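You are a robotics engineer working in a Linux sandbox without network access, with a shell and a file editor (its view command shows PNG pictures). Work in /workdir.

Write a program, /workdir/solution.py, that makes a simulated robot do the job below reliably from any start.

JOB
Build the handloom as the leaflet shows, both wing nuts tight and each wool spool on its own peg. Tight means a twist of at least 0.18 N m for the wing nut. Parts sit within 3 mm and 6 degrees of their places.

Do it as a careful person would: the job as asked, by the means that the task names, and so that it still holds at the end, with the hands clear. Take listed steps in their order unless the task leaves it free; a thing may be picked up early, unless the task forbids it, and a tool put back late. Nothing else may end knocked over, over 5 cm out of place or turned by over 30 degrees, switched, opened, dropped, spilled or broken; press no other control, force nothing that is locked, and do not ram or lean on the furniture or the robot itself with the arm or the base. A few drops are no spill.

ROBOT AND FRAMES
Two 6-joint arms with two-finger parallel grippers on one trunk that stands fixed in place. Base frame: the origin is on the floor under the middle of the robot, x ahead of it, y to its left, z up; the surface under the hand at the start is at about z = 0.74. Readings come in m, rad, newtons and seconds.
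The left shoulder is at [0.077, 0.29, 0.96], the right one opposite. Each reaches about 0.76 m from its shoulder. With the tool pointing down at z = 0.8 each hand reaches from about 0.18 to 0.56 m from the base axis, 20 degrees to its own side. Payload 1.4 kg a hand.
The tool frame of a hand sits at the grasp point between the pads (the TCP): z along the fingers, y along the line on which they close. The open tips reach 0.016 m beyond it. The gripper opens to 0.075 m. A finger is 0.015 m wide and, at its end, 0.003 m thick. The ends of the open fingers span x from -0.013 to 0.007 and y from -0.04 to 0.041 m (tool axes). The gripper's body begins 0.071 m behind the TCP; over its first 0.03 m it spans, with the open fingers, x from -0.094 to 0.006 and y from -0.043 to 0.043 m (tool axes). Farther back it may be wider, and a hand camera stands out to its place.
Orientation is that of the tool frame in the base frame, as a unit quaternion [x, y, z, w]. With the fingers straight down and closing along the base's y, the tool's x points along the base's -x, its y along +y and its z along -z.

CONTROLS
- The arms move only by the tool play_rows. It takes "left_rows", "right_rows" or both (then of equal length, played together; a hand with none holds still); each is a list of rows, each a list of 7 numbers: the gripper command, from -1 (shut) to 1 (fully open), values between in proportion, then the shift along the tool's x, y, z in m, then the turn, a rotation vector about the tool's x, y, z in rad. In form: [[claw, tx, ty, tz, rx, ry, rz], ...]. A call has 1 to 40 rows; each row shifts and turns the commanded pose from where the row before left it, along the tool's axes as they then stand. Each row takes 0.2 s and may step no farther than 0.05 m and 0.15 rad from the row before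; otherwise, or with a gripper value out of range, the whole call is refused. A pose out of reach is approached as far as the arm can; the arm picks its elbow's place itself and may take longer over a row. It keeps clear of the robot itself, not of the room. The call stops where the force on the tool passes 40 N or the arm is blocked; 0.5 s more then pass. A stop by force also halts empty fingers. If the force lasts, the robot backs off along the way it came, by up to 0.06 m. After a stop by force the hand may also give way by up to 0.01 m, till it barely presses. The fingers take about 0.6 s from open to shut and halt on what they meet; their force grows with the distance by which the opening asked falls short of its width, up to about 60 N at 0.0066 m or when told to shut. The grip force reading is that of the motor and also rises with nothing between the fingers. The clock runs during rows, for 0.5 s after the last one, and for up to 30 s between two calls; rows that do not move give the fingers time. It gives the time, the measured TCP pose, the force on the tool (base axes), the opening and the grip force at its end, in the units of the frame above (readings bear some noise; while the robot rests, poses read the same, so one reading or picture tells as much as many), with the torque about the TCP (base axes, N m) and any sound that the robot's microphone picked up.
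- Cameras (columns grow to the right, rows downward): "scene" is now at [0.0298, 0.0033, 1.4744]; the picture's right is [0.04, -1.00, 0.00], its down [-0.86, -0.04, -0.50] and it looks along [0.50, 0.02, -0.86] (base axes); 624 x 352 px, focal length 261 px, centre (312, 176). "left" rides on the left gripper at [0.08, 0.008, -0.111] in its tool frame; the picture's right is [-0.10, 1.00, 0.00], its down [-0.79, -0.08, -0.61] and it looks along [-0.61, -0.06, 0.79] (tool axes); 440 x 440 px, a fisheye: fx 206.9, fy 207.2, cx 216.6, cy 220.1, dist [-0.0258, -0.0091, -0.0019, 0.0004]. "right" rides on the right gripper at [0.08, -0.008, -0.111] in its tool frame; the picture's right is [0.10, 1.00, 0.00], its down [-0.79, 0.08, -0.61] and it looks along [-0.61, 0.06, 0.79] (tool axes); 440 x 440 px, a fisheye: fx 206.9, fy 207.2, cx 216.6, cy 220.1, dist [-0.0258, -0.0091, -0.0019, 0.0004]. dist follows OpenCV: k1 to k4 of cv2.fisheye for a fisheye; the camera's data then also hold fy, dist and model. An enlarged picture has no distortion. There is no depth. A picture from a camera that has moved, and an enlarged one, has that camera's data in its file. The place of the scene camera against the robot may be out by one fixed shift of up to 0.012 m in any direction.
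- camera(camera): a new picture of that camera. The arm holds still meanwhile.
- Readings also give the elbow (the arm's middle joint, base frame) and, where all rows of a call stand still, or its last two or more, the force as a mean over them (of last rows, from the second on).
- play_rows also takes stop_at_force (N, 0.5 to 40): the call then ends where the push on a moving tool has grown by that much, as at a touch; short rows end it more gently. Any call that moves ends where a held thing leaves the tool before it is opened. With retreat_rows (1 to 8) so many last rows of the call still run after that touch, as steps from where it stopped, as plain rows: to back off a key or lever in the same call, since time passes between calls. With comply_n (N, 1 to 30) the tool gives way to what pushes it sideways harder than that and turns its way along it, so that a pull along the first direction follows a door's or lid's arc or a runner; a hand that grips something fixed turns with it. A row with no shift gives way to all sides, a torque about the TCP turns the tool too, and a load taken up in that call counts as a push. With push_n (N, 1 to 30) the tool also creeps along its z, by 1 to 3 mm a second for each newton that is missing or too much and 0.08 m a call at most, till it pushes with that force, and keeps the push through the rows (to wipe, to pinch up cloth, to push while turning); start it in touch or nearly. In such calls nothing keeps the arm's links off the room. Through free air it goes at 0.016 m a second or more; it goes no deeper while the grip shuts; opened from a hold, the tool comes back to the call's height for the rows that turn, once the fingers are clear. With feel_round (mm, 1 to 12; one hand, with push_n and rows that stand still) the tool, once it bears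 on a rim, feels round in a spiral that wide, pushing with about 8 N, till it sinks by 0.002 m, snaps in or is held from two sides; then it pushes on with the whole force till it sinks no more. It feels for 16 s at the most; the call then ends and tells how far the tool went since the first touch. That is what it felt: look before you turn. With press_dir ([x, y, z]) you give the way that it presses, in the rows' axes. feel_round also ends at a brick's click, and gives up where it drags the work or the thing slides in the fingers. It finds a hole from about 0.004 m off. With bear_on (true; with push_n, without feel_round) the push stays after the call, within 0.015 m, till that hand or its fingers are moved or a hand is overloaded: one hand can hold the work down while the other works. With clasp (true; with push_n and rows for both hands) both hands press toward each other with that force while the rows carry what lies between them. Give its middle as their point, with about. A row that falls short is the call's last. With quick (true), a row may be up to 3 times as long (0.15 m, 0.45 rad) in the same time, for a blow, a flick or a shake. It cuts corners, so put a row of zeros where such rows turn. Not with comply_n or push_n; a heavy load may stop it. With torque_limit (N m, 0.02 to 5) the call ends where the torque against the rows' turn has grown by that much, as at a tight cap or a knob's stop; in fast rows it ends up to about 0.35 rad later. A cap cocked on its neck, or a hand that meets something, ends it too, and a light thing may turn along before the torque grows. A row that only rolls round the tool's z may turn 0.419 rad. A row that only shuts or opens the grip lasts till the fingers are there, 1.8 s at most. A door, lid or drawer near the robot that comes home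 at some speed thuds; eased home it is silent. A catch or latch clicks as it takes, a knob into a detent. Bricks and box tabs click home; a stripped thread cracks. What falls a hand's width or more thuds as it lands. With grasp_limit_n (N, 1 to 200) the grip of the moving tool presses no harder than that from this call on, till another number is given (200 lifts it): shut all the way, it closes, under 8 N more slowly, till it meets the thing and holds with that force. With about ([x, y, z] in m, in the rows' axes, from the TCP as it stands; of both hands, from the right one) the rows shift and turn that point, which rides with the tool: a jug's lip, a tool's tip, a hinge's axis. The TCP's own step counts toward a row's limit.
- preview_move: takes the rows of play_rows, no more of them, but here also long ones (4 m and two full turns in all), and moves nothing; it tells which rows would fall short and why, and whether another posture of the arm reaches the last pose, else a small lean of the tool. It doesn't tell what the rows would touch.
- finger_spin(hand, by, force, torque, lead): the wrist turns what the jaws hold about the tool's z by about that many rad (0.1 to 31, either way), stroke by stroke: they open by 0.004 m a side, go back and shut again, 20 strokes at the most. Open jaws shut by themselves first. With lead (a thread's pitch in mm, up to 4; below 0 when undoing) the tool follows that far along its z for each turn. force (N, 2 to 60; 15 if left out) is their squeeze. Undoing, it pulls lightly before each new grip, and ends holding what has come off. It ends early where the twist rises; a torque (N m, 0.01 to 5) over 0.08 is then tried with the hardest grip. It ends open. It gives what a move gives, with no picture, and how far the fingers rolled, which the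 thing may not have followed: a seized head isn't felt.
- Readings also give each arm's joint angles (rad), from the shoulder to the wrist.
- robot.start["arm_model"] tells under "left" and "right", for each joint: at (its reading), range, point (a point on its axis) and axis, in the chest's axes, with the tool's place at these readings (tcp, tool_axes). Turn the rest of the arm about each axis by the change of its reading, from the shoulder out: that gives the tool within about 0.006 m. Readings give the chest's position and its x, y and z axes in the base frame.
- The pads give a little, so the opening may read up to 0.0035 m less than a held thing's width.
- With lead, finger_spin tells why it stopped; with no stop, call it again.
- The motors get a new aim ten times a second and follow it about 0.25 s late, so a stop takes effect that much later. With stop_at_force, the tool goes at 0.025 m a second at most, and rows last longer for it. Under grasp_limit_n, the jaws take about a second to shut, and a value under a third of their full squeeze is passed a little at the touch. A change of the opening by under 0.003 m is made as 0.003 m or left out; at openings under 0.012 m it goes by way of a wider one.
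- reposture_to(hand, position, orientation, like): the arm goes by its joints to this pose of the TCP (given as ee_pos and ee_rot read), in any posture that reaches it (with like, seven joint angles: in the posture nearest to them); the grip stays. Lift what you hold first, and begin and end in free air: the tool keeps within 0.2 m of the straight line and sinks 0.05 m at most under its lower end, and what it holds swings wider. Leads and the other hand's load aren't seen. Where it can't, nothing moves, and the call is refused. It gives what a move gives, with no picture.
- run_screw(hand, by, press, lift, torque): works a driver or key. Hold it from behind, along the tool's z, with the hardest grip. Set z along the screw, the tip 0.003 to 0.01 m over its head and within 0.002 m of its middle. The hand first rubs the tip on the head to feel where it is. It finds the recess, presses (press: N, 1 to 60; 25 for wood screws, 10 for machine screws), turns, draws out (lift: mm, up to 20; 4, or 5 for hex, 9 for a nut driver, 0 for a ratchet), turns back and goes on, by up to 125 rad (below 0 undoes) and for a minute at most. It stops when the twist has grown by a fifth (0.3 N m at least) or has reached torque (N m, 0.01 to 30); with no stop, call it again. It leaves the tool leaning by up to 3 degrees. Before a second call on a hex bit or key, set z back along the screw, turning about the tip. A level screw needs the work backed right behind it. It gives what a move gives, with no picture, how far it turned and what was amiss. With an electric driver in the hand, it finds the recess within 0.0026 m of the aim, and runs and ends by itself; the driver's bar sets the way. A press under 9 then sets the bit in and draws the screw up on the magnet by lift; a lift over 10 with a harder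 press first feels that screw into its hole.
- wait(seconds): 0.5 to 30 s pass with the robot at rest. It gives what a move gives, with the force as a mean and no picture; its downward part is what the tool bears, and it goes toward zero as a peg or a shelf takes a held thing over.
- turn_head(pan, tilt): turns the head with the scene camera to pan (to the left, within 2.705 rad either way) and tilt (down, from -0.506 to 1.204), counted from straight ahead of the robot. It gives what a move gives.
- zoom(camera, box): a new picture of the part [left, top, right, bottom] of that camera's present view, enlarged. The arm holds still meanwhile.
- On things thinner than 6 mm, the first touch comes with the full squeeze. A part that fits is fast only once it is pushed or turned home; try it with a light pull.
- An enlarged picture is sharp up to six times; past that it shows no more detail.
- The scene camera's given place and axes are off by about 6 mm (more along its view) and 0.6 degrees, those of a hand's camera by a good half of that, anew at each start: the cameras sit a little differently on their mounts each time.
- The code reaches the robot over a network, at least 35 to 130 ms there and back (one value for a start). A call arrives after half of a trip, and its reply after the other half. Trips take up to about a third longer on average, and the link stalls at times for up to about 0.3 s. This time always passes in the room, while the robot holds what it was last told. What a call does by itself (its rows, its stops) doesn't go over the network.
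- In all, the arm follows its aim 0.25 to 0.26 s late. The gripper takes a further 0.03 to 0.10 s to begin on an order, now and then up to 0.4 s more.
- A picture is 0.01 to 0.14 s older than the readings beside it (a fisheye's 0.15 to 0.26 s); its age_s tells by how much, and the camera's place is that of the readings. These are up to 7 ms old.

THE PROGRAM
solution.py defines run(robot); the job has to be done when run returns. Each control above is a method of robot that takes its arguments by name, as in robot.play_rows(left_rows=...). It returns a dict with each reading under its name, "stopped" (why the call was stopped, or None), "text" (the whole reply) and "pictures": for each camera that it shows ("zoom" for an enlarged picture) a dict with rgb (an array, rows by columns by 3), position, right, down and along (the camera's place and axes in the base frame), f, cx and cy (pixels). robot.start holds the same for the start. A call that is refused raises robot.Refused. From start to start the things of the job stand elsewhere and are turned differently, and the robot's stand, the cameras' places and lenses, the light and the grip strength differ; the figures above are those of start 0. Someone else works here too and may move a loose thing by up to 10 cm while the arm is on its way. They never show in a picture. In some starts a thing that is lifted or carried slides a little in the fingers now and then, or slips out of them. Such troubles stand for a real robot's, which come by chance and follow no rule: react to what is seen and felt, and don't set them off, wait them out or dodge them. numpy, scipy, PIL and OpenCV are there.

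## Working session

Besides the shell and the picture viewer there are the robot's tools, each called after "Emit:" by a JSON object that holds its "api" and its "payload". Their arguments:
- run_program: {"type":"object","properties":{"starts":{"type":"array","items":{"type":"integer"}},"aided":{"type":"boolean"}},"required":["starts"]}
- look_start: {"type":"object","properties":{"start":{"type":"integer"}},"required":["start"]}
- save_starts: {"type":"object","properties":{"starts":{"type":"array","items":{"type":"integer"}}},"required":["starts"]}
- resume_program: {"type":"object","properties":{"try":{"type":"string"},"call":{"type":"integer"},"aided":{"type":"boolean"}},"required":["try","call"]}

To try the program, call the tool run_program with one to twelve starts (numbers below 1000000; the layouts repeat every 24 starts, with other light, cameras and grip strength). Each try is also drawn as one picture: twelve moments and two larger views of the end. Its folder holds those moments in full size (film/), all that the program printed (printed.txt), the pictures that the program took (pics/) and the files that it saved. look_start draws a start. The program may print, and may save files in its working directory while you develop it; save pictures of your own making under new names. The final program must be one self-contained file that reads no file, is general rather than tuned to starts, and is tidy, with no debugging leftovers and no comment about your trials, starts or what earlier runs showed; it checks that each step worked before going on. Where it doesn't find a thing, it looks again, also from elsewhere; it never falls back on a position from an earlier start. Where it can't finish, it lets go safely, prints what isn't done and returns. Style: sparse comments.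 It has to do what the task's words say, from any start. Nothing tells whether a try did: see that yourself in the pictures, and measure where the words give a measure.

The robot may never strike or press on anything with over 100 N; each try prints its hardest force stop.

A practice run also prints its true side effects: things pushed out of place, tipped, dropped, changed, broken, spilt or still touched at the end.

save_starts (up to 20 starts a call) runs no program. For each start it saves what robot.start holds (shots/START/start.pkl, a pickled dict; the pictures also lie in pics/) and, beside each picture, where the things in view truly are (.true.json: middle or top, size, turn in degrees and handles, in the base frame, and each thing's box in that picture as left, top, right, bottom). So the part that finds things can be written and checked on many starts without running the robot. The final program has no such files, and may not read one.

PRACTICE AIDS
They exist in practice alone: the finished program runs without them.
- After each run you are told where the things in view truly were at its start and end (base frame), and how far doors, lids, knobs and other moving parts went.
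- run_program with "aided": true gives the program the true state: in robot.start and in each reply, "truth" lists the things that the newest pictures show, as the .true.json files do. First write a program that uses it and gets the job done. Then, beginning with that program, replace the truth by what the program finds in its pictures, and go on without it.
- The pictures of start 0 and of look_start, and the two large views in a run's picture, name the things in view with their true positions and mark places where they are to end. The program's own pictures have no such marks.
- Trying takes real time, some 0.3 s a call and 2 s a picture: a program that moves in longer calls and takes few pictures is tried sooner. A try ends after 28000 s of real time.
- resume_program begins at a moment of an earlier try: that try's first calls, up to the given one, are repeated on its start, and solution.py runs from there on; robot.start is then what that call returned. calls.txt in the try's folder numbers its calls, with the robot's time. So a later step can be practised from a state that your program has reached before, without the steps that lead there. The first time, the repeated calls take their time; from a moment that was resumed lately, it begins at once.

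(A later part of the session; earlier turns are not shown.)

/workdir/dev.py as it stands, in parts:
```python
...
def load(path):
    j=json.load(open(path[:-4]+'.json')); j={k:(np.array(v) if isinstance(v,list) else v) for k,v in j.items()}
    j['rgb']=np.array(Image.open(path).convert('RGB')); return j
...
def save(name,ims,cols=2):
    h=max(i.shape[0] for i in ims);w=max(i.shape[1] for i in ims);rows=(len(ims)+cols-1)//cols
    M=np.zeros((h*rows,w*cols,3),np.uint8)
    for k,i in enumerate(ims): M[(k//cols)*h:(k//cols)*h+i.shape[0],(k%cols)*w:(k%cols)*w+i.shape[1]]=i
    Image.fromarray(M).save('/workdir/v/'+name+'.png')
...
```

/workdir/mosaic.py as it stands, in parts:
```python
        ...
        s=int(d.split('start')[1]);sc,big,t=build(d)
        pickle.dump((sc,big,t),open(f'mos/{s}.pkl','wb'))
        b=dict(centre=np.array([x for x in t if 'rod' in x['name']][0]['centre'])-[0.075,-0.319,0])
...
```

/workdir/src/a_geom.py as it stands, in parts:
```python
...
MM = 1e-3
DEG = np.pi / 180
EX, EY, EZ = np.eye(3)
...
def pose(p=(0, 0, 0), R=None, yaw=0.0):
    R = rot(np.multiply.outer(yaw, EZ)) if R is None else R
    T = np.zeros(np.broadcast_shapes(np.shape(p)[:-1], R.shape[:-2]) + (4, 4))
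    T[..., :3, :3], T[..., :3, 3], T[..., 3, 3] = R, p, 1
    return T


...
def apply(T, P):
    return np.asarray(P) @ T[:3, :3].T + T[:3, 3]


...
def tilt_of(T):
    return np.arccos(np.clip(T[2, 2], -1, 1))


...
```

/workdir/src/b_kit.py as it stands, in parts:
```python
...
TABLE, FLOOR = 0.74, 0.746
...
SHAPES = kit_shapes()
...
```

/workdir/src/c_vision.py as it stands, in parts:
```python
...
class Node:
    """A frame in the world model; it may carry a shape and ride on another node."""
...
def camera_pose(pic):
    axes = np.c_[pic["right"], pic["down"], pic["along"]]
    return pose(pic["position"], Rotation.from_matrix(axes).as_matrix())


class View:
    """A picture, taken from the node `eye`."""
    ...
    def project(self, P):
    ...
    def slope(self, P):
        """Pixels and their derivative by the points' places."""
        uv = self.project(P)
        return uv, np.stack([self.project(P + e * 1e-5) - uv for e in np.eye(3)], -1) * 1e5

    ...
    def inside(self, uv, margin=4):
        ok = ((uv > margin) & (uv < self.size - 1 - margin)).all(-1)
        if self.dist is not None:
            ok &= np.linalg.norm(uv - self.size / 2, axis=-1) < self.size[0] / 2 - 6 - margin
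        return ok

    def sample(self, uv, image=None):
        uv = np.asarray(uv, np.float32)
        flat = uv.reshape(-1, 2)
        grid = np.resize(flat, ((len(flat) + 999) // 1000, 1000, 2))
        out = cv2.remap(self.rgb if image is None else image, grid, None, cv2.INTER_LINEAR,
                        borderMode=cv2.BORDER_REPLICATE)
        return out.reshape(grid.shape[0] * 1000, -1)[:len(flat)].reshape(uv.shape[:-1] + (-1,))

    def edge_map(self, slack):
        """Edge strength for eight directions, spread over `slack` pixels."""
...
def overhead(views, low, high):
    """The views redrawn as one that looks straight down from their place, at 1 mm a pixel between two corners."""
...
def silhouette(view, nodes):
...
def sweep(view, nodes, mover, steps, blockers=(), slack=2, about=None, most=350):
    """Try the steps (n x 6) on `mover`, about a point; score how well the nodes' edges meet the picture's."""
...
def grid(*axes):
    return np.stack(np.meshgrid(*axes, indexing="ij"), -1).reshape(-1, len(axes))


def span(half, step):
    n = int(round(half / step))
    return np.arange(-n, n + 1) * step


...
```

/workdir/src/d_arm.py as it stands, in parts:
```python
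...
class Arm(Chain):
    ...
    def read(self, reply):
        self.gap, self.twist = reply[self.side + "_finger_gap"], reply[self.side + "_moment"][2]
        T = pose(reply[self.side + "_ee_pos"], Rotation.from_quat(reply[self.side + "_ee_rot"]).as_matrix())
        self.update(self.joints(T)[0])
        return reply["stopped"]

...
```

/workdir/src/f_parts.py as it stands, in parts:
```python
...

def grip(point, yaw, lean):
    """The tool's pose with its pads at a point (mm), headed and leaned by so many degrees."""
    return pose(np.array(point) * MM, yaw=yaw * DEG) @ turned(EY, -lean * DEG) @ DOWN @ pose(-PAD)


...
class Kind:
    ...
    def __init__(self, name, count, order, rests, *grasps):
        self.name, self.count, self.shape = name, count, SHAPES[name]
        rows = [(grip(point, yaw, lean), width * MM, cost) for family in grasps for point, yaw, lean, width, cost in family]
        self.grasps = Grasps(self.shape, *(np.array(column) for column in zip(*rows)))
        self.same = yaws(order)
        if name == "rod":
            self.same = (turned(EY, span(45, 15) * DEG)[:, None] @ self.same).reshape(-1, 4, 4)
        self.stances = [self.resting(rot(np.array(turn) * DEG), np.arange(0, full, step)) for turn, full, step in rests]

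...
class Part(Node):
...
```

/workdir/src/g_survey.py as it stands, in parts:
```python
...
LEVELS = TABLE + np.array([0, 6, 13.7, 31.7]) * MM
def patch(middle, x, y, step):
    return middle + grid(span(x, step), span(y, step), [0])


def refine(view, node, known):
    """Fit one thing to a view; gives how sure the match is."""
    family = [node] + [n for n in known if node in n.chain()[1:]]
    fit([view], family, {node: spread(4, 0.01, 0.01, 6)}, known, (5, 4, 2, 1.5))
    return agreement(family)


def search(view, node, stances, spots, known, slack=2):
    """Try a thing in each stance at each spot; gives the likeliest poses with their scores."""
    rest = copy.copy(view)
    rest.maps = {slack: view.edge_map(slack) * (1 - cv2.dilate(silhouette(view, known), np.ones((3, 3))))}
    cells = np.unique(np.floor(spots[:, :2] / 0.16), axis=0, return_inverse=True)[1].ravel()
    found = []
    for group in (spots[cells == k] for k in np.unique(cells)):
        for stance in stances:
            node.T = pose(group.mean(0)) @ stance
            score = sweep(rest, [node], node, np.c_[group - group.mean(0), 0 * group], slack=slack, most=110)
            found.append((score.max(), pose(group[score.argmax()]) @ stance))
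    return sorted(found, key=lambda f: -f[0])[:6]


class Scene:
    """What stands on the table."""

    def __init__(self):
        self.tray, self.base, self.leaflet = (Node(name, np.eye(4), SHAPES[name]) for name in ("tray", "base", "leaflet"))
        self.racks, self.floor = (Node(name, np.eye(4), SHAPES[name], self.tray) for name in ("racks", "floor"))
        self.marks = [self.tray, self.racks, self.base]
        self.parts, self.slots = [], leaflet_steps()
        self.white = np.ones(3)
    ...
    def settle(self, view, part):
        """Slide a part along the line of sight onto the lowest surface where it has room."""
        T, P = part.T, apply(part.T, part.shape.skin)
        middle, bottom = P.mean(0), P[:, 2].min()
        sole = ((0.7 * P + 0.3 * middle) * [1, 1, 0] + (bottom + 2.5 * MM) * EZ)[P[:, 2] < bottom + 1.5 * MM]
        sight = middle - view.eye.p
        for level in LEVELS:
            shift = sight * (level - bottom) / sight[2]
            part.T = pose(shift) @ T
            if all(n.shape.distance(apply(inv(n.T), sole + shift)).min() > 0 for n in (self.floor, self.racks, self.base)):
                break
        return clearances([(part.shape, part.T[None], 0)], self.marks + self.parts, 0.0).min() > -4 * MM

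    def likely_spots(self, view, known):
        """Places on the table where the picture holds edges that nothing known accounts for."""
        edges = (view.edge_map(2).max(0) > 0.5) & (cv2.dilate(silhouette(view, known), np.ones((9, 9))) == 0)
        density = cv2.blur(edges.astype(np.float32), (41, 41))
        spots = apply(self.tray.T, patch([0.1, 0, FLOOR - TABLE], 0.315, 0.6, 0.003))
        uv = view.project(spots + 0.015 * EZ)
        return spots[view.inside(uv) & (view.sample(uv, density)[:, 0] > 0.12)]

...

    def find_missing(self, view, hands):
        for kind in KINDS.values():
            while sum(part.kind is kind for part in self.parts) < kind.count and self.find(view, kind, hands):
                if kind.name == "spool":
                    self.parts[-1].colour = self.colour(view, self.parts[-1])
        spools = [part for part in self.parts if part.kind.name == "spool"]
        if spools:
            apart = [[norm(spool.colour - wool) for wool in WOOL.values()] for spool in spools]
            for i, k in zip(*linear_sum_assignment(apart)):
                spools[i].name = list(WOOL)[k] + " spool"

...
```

View /workdir/v/a.png

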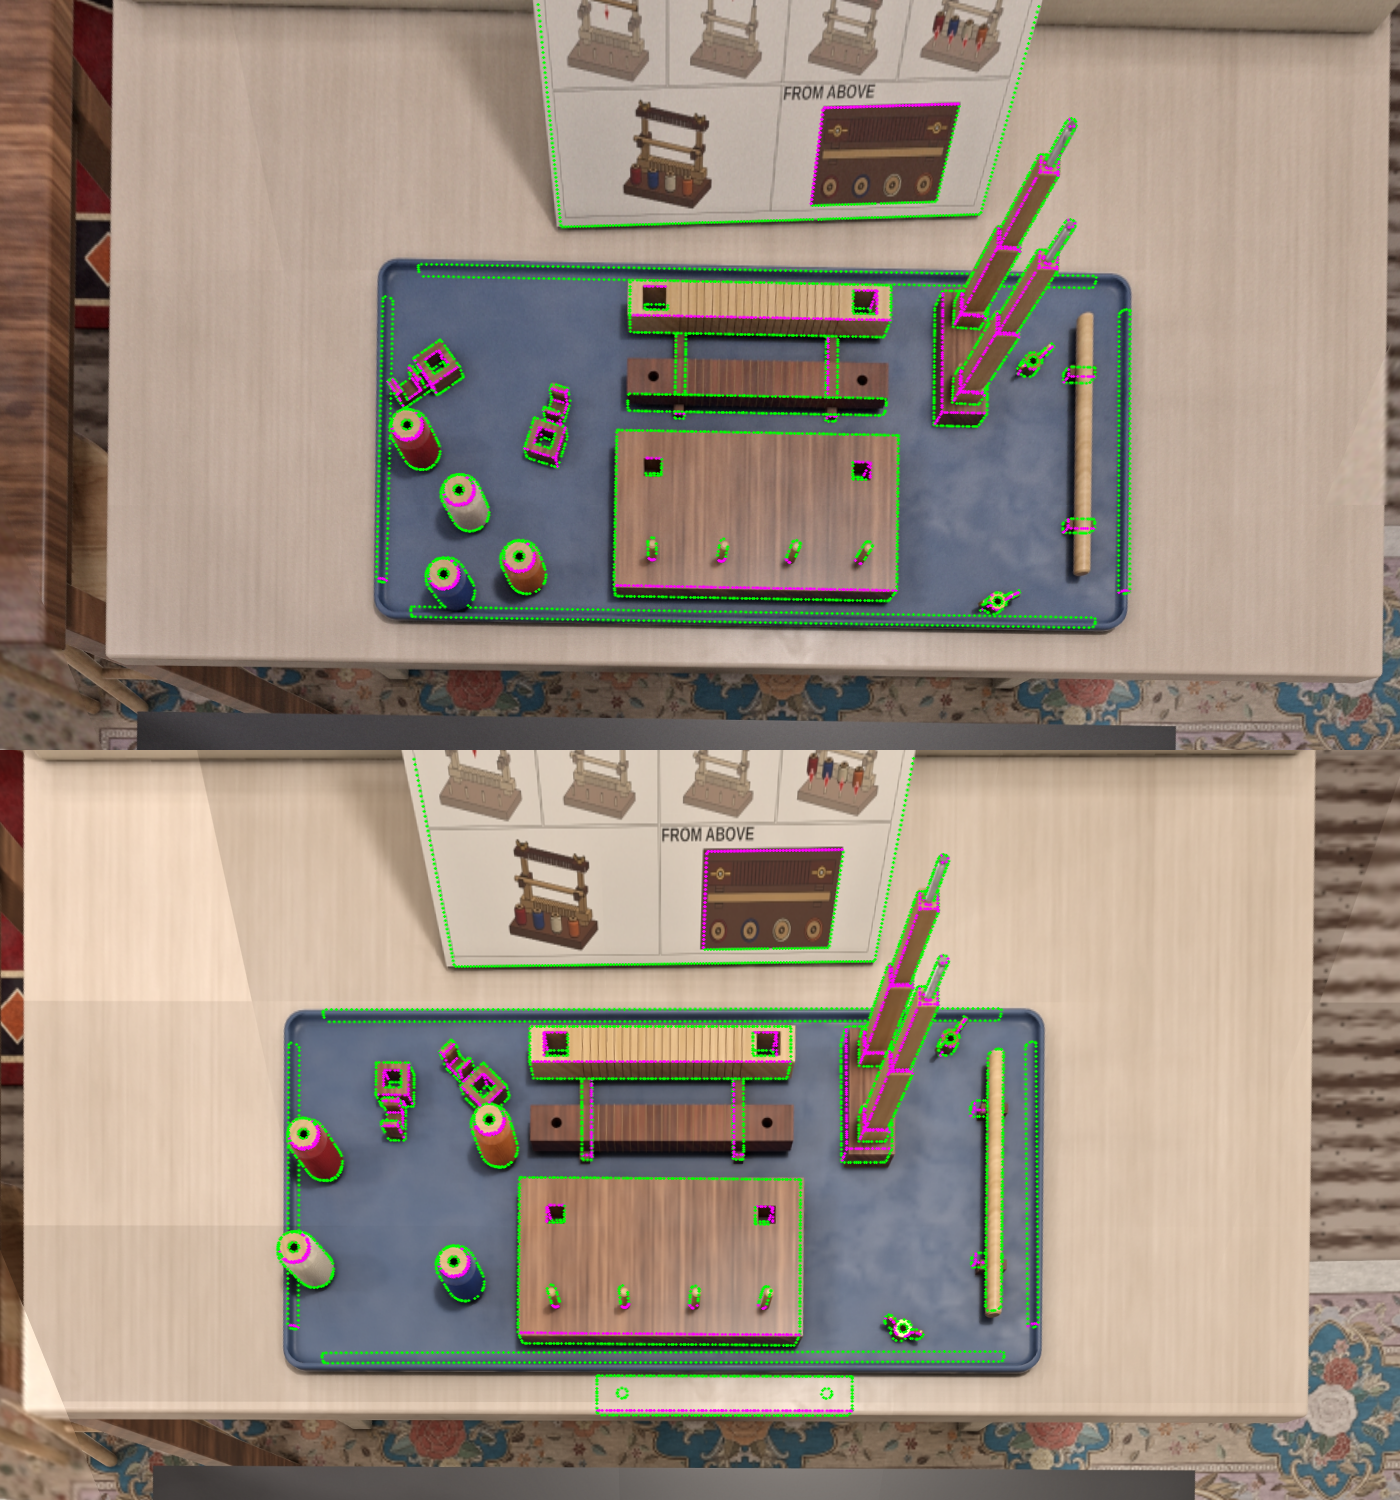

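```bash
cd /workdir && cat > /tmp/w.py <<'EOF'
from dev import *
ims=[]
for s in map(int,sys.argv[1:]):
    sc,big,truth=pickle.load(open(f'mos/{s}.pkl','rb'));t0=time.time()
    mid=dict(big,rgb=cv2.resize(big['rgb'],None,fx=.5,fy=.5,interpolation=cv2.INTER_AREA),f=big['f']/2,cx=big['cx']/2,cy=big['cy']/2)
    eye=Node('head',camera_pose(big));view=overhead([View(mid,eye)],np.array([0.15,-0.74]),np.array([0.9,0.66]))
    rod=[t for t in truth if 'rod' in t['name']][0];c=np.array(rod['centre'])-[0,-0.3195,0.021]
    white=np.median(view.sample(view.project(c+grid(span(0.15,0.01),[-0.42,0.42],[0]))),axis=0)
    rgb=cv2.blur(view.rgb,(3,3))/white
    w=(rgb[...,0]-rgb[...,2])/(rgb.sum(2)+0.1)
    ims.append(cv2.resize(np.dstack([np.clip((w-0.02)/0.04,0,1)*255]*3).astype(np.uint8),None,fx=.5,fy=.5,interpolation=cv2.INTER_AREA))
save('a',ims,2)
EOF
./py /tmp/w.py 7 17 9 13 0 22 3 11
```

```text
(no output)
```

View /workdir/v/a.png

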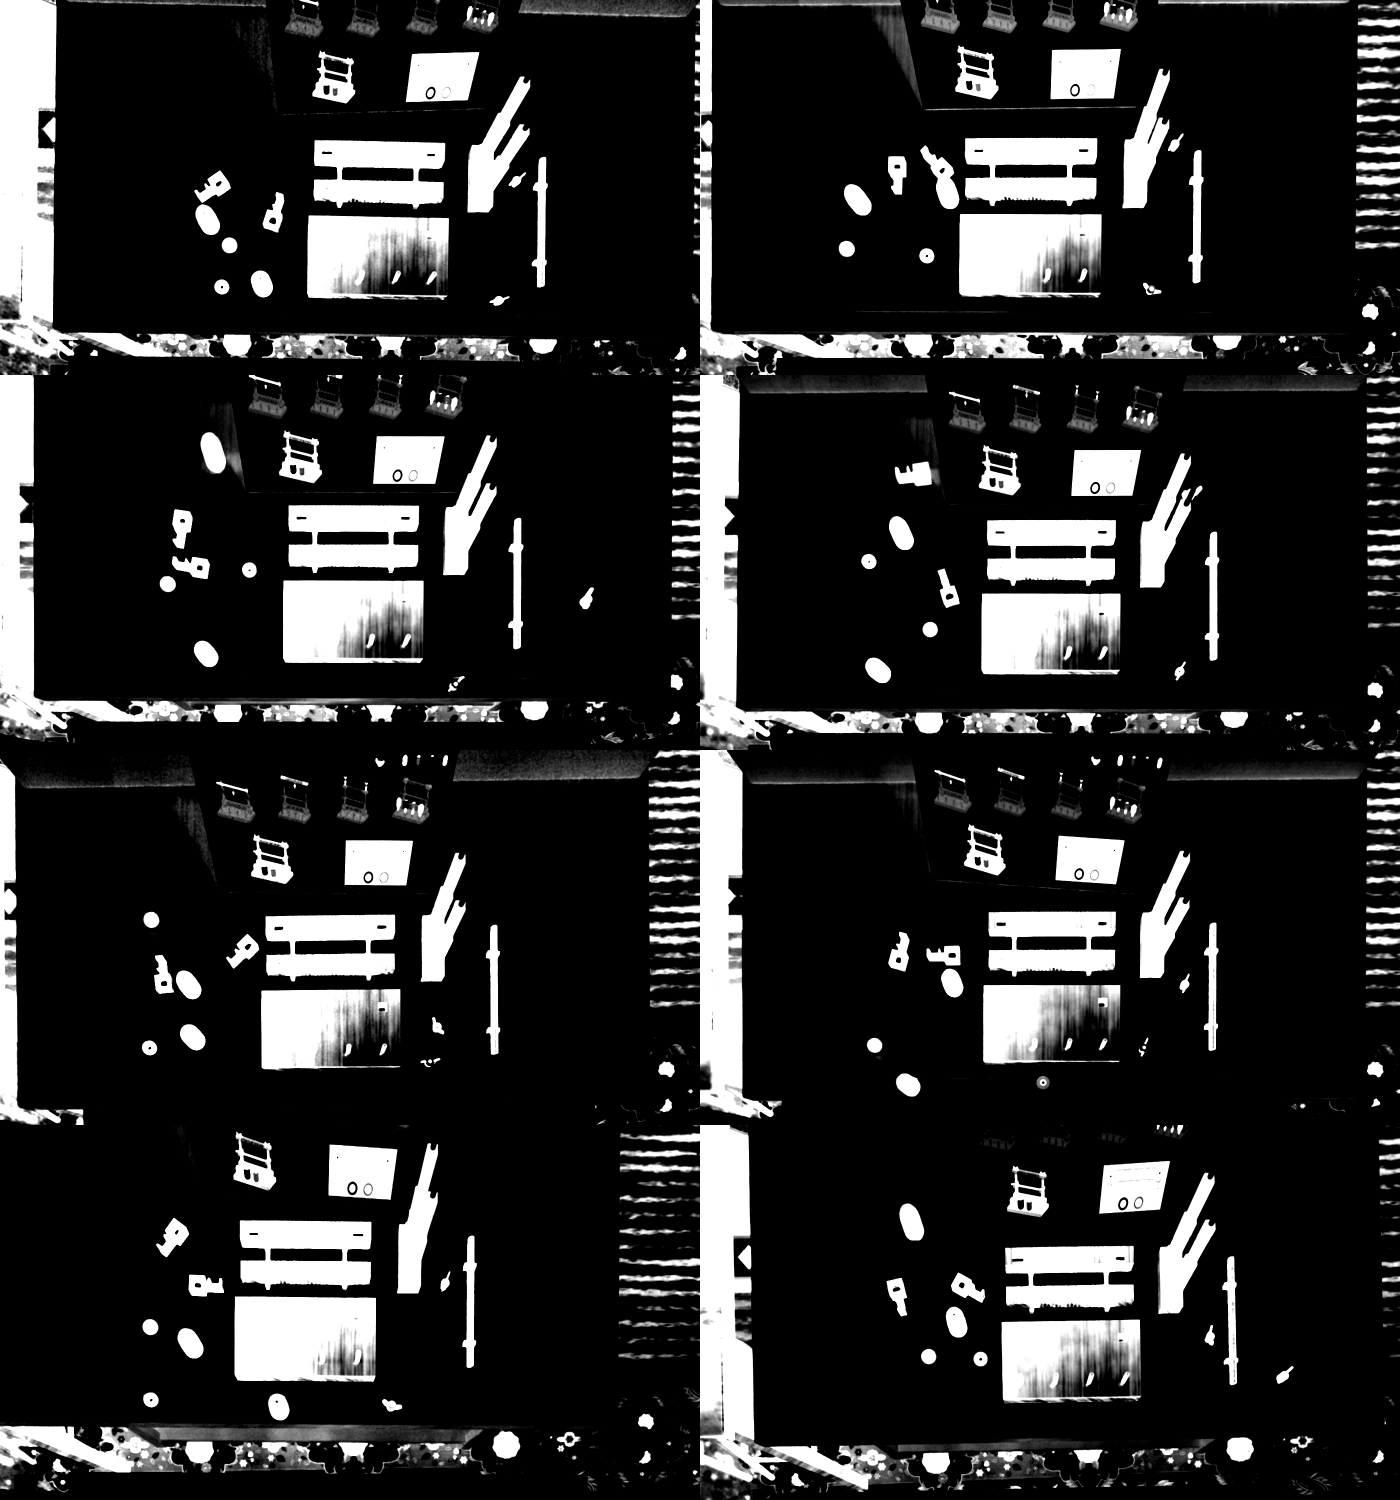

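```bash
cd /workdir && python3 - <<'EOF'
def sub(path, a, b):
    s=open(path).read(); assert s.count(a)==1,(path,a,s.count(a)); open(path,'w').write(s.replace(a,b))
f='src/g_survey.py'
s=open(f).read()
a=s.index('def search(');b=s.index('class Scene')
s=s[:a]+'''def search(view, node, stances, spots, cover, slack=2, wood=None):
    """Try a thing in each stance at each spot, ignoring what `cover` hides; gives the likeliest poses with their scores."""
    rest = copy.copy(view)
    rest.maps = {slack: view.edge_map(slack) * (1 - cv2.dilate(silhouette(view, cover), np.ones((3, 3))))}
    cells = np.unique(np.floor(spots[:, :2] / 0.16), axis=0, return_inverse=True)[1].ravel()
    found = []
    for group in (spots[cells == k] for k in np.unique(cells)):
        steps = group - group.mean(0)
        for stance in stances:
            node.T = pose(group.mean(0)) @ stance
            score = sweep(rest, [node], node, np.c_[steps, 0 * steps], slack=slack, most=110)
            if wood is not None:
                inner = 0.8 * node.shape.skin[::len(node.shape.skin) // 40] + 0.2 * node.shape.middle
                uv, J = view.slope(apply(node.T, inner))
                share = view.sample(uv + np.einsum("nij,kj->kni", J, steps), wood).mean((1, 2))
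                score *= np.minimum(0.3 + share, 1)
            found.append((score.max(), pose(group[score.argmax()]) @ stance))
    return sorted(found, key=lambda f: -f[0])[:8]


'''+s[b:]
a=s.index('    def likely_spots');b=s.index('    def find_missing')
s=s[:a]+'''    def guesses(self, view, part, known):
        """Batches of scored poses to try: in the racks, lying on the table, lying on the base."""
        yield [(0.6, self.tray.T @ pose(np.array(place) * MM, yaw=yaw * DEG)) for *place, yaw in part.kind.racks]
        rgb = cv2.blur(view.rgb, (3, 3)) / self.white
        warm = np.clip(((rgb[..., 0] - rgb[..., 2]) / (rgb.sum(2) + 0.1) - 0.02) / 0.04, 0, 1).astype(np.float32)
        wood = warm * (1 - silhouette(view, known))
        spots = apply(self.tray.T, patch([0.1, 0, FLOOR - TABLE], 0.315, 0.6, 0.003))
        uv = view.project(spots + 0.02 * EZ)
        spots = spots[view.inside(uv) & (view.sample(uv, cv2.blur(wood, (41, 41)))[:, 0] > 0.05)]
        for stances in part.kind.stances:
            yield search(view, part, stances, spots, known, wood=None if part.kind.name == "spool" else wood)
        spots = apply(self.base.T, patch([0, 0, 0.0257], 0.075, 0.135, 0.003))
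        for stances in part.kind.stances:
            yield search(view, part, stances, spots, [n for n in known if n is not self.base])

    def find(self, view, kind, hands):
        """Look for one more part of a kind."""
        part, known = Part(kind, np.eye(4)), hands + self.marks + self.parts + [self.leaflet]
        best, where = 0.0, None
        for batch in self.guesses(view, part, known):
            for score, part.T in batch:
                if score > 0.3 and refine(view, part, known) > 0.3 and self.settle(view, part):
                    sure = (3 * refine(view, part, known) + score) / 4
                    if sure > best:
                        best, where = sure, part.T
            if best > 0.65:
                break
        self.note("   find", kind.name, "%.2f" % best, where if where is None else where[:3, 3])
        if best > 0.57:
            part.T = where
            self.parts.append(part)
        return best > 0.57

'''+s[b:]
s=s.replace('''        for level in LEVELS:
''','''        for level in LEVELS if part.kind.name != "post" or tilt_of(T) > 1 else [bottom]:
''')
open(f,'w').write(s)
f='src/f_parts.py'
sub(f,'''        self.name, self.count, self.shape = name, count, SHAPES[name]
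''','''        self.name, self.count, self.shape, self.racks = name, count, SHAPES[name], RACKS.get(name, [])
''')
sub(f,'''

def grip(point''','''# Places on the tray's racks: x, y, z and heading.
RACKS = {"post": [(49, -200, 7, 0), (121, -200, 7, 0)], "lower beam": [(123, 0, 13.7, 0)], "top beam": [(53, 0, 13.7, 0)],
         "rod": [(0, -319.5, 21, 90)]}


def grip(point''')
EOF
sed -i 's/^ims=\[\]/ims=[]\nif os.environ.get("NORACK"):\n    for k in ("lower beam","top beam","rod"): KINDS[k].racks=[]/' /tmp/sv.py
(./py /tmp/sv.py 0 1 2 3 5 7 9 11 13 14 17 19 22 > /tmp/a.txt 2>&1 & NORACK=1 ./py /tmp/sv.py 0 1 2 3 5 7 9 11 13 14 17 19 22 > /tmp/b.txt 2>&1; wait); cat /tmp/a.txt; grep -v == /tmp/b.txt | cut -c1-70
```

```text
== 0 11.1 s [0.79 0.55 0.81] leaflet 0.23 [213.55  11.25   0.  ] -1 off [ 0.29  5.12 -0.  ] 11 0.00 0.91 0.86 0.84 0.90 0.89 0.78 0.76 0.85 0.81 0.76 0.71
   low 4/0 | top 4/0 | rod 6/0 | red 3/0 | ora 3/-0 | cre 4/-0 | blu 3/-0 | bra 1/1 | bra 3/-0 | nut 5/0 | nut 5/1
== 1 5.4 s [0.75 0.52 0.8 ] leaflet 0.39 [222.18 -27.67  -0.  ] -0 off [ 2.83 -3.33 -0.  ] 11 0.00 0.86 0.86 0.83 0.87 0.83 0.82 0.81 0.87 0.84 0.83 0.75
   low 2/1 | top 1/1 | rod 3/1 | red 2/0 | blu 2/-0 | cre 2/-0 | ora 3/-0 | bra 3/1 | bra 2/0 | nut 2/0 | nut 4/1
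== 2 6.3 s [0.63 0.65 0.89] leaflet 0.40 [234.2   -3.99   0.  ] 2 off [ -5.61 -18.15  -0.  ] 11 0.00 0.86 0.85 0.85 0.88 0.86 0.85 0.71 0.89 0.84 0.76 0.76
   low 4/0 | top 3/0 | rod 3/1 | red 6/0 | cre 4/0 | blu 3/-0 | ora 2/-0 | bra 4/1 | bra 6/0 | nut 4/0 | nut 3/0
== 3 5.3 s [0.65 0.54 0.8 ] leaflet 0.30 [205.01  -3.81  -0.  ] -4 off [-9.51  2.5   0.  ] 11 0.00 0.78 0.81 0.85 0.88 0.87 0.83 0.79 0.83 0.80 0.81 0.76
   low 1/-0 | top 1/-0 | rod 5/-0 | ora 5/-0 | cre 6/-0 | blu 7/0 | red 3/-0 | bra 2/-0 | bra 3/-1 | nut 4/-0 | nut 4/-1
== 5 10.3 s [0.78 0.53 0.78] leaflet 0.44 [226.56 -12.16  -0.  ] -5 off [-2.01  2.56  0.  ] 11 0.00 0.89 0.86 0.85 0.87 0.85 0.78 0.76 0.85 0.81 0.77 0.77
   low 4/-1 | top 4/-1 | rod 1/-1 | red 7/0 | cre 8/-0 | blu 7/0 | ora 5/-0 | bra 6/-0 | bra 7/-0 | nut 3/-0 | nut 3/-0
== 7 6.0 s [0.61 0.54 0.84] leaflet 0.28 [231.8  -13.98   0.  ] 2 off [-9.3   7.11  0.  ] 11 0.00 0.80 0.85 0.81 0.87 0.85 0.89 0.85 0.83 0.79 0.78 0.72
   low 3/-1 | top 1/-1 | rod 4/-1 | ora 5/0 | cre 6/-0 | red 7/0 | blu 5/-0 | bra 4/-1 | bra 7/-1 | nut 4/-1 | nut 8/0
== 9 5.1 s [0.57 0.61 0.83] leaflet 0.35 [197.63   0.21  -0.  ] -0 off [-29.25   0.44   0.  ] 11 0.00 0.79 0.86 0.83 0.90 0.85 0.80 0.76 0.82 0.81 0.76 0.74
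   low 2/-0 | top 1/-0 | rod 1/-1 | red 3/-0 | blu 4/0 | ora 11/-0 | cre 5/-0 | bra 6/0 | bra 4/-0 | nut 4/-0 | nut 5/-0
== 11 5.6 s [0.7  0.49 0.89] leaflet 0.33 [215.22 -25.33  -0.  ] 4 off [ 18.23 -13.57  -0.  ] 11 0.00 0.86 0.86 0.83 0.87 0.85 0.85 0.79 0.83 0.82 0.80 0.78
   low 4/1 | top 3/1 | rod 7/1 | red 2/0 | cre 2/0 | blu 3/0 | ora 5/0 | bra 1/1 | bra 2/2 | nut 8/1 | nut 11/1
== 13 6.4 s [0.79 0.52 0.87] leaflet 0.38 [198.01  -0.74   0.  ] -0 off [12.79 -5.91 -0.  ] 11 0.00 0.86 0.86 0.83 0.86 0.84 0.78 0.78 0.89 0.81 0.74 0.61
   low 1/-0 | top 2/-0 | rod 2/0 | ora 4/0 | cre 6/0 | red 7/0 | blu 5/-0 | bra 3/-0 | bra 3/-0 | nut 2/-0 | nut 359/-49
== 14 6.0 s [0.65 0.65 0.8 ] leaflet 0.34 [209.92  19.21  -0.  ] -3 off [ 4.02 -0.   -0.  ] 11 0.00 0.86 0.86 0.84 0.88 0.87 0.81 0.80 0.86 0.81 0.70 0.69
   low 3/0 | top 3/0 | rod 4/0 | red 3/-0 | cre 3/-0 | ora 4/-0 | blu 3/-0 | bra 2/0 | bra 2/1 | nut 3/-1 | nut 4/0
== 17 5.5 s [0.63 0.49 0.64] leaflet 0.67 [226.8   -2.31   0.  ] 1 off [-13.95  13.68   0.  ] 11 0.00 0.78 0.80 0.83 0.88 0.82 0.81 0.79 0.87 0.80 0.82 0.77
   low 3/0 | top 5/-0 | rod 5/-1 | ora 6/0 | blu 9/-0 | red 8/0 | cre 9/-0 | bra 6/-1 | bra 5/-1 | nut 9/-1 | nut 6/8
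== 19 10.9 s [0.7  0.41 0.74] leaflet 0.32 [215.84 -32.06  -0.  ] 2 off [19.37 11.34 -0.  ] 11 0.00 0.92 0.86 0.82 0.87 0.88 0.86 0.84 0.87 0.81 0.79 0.77
   low 2/-0 | top 3/-0 | rod 2/0 | ora 8/0 | cre 7/0 | blu 7/0 | red 6/-0 | bra 4/-0 | bra 2/-0 | nut 5/-0 | nut 1/-0
== 22 5.6 s [0.77 0.43 0.62] leaflet 0.38 [214.8   35.64   0.  ] -4 off [-12.71  -2.97  -0.  ] 11 0.00 0.80 0.80 0.83 0.87 0.79 0.79 0.77 0.86 0.81 0.75 0.74
   low 3/-0 | top 1/-0 | rod 6/-0 | ora 3/0 | red 6/0 | blu 5/-0 | cre 6/-0 | bra 3/0 | bra 5/0 | nut 5/-1 | nut 5/-0
   low 4/0 | top 4/0 | rod 6/0 | red 3/0 | ora 3/-0 | cre 4/-0 | blu 3
   low 2/1 | top 1/1 | rod 3/1 | red 2/0 | blu 2/-0 | cre 2/-0 | ora 3
   low 4/0 | top 3/0 | rod 3/1 | red 6/0 | cre 4/0 | blu 3/-0 | ora 2/
   low 2/-0 | top 1/-0 | rod 5/-0 | ora 5/-0 | cre 6/-0 | blu 7/0 | re
   low 4/-1 | top 4/-1 | rod 1/-1 | red 7/0 | cre 8/-0 | blu 7/0 | ora
   low 3/-1 | top 1/-1 | rod 4/-1 | ora 5/0 | cre 6/-0 | red 7/0 | blu
   low 2/-0 | top 1/-0 | rod 1/-1 | red 3/-0 | blu 4/0 | ora 11/-0 | c
   low 4/1 | top 3/1 | rod 7/1 | red 2/0 | cre 2/0 | blu 3/0 | ora 5/0
   low 1/-0 | top 2/-0 | rod 2/0 | ora 4/0 | cre 6/0 | red 7/0 | blu 5
   low 3/0 | top 3/0 | rod 4/0 | red 3/-0 | cre 3/-0 | ora 4/-0 | blu 
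   low 4/0 | top 5/-0 | rod 5/-1 | ora 6/0 | blu 9/-0 | red 8/0 | cre 
   low 2/-0 | top 3/-0 | rod 1/0 | ora 8/0 | cre 7/0 | blu 7/0 | red 6
   low 3/-0 | top 1/-0 | rod 6/-0 | ora 3/0 | red 6/0 | blu 5/-0 | cre
```

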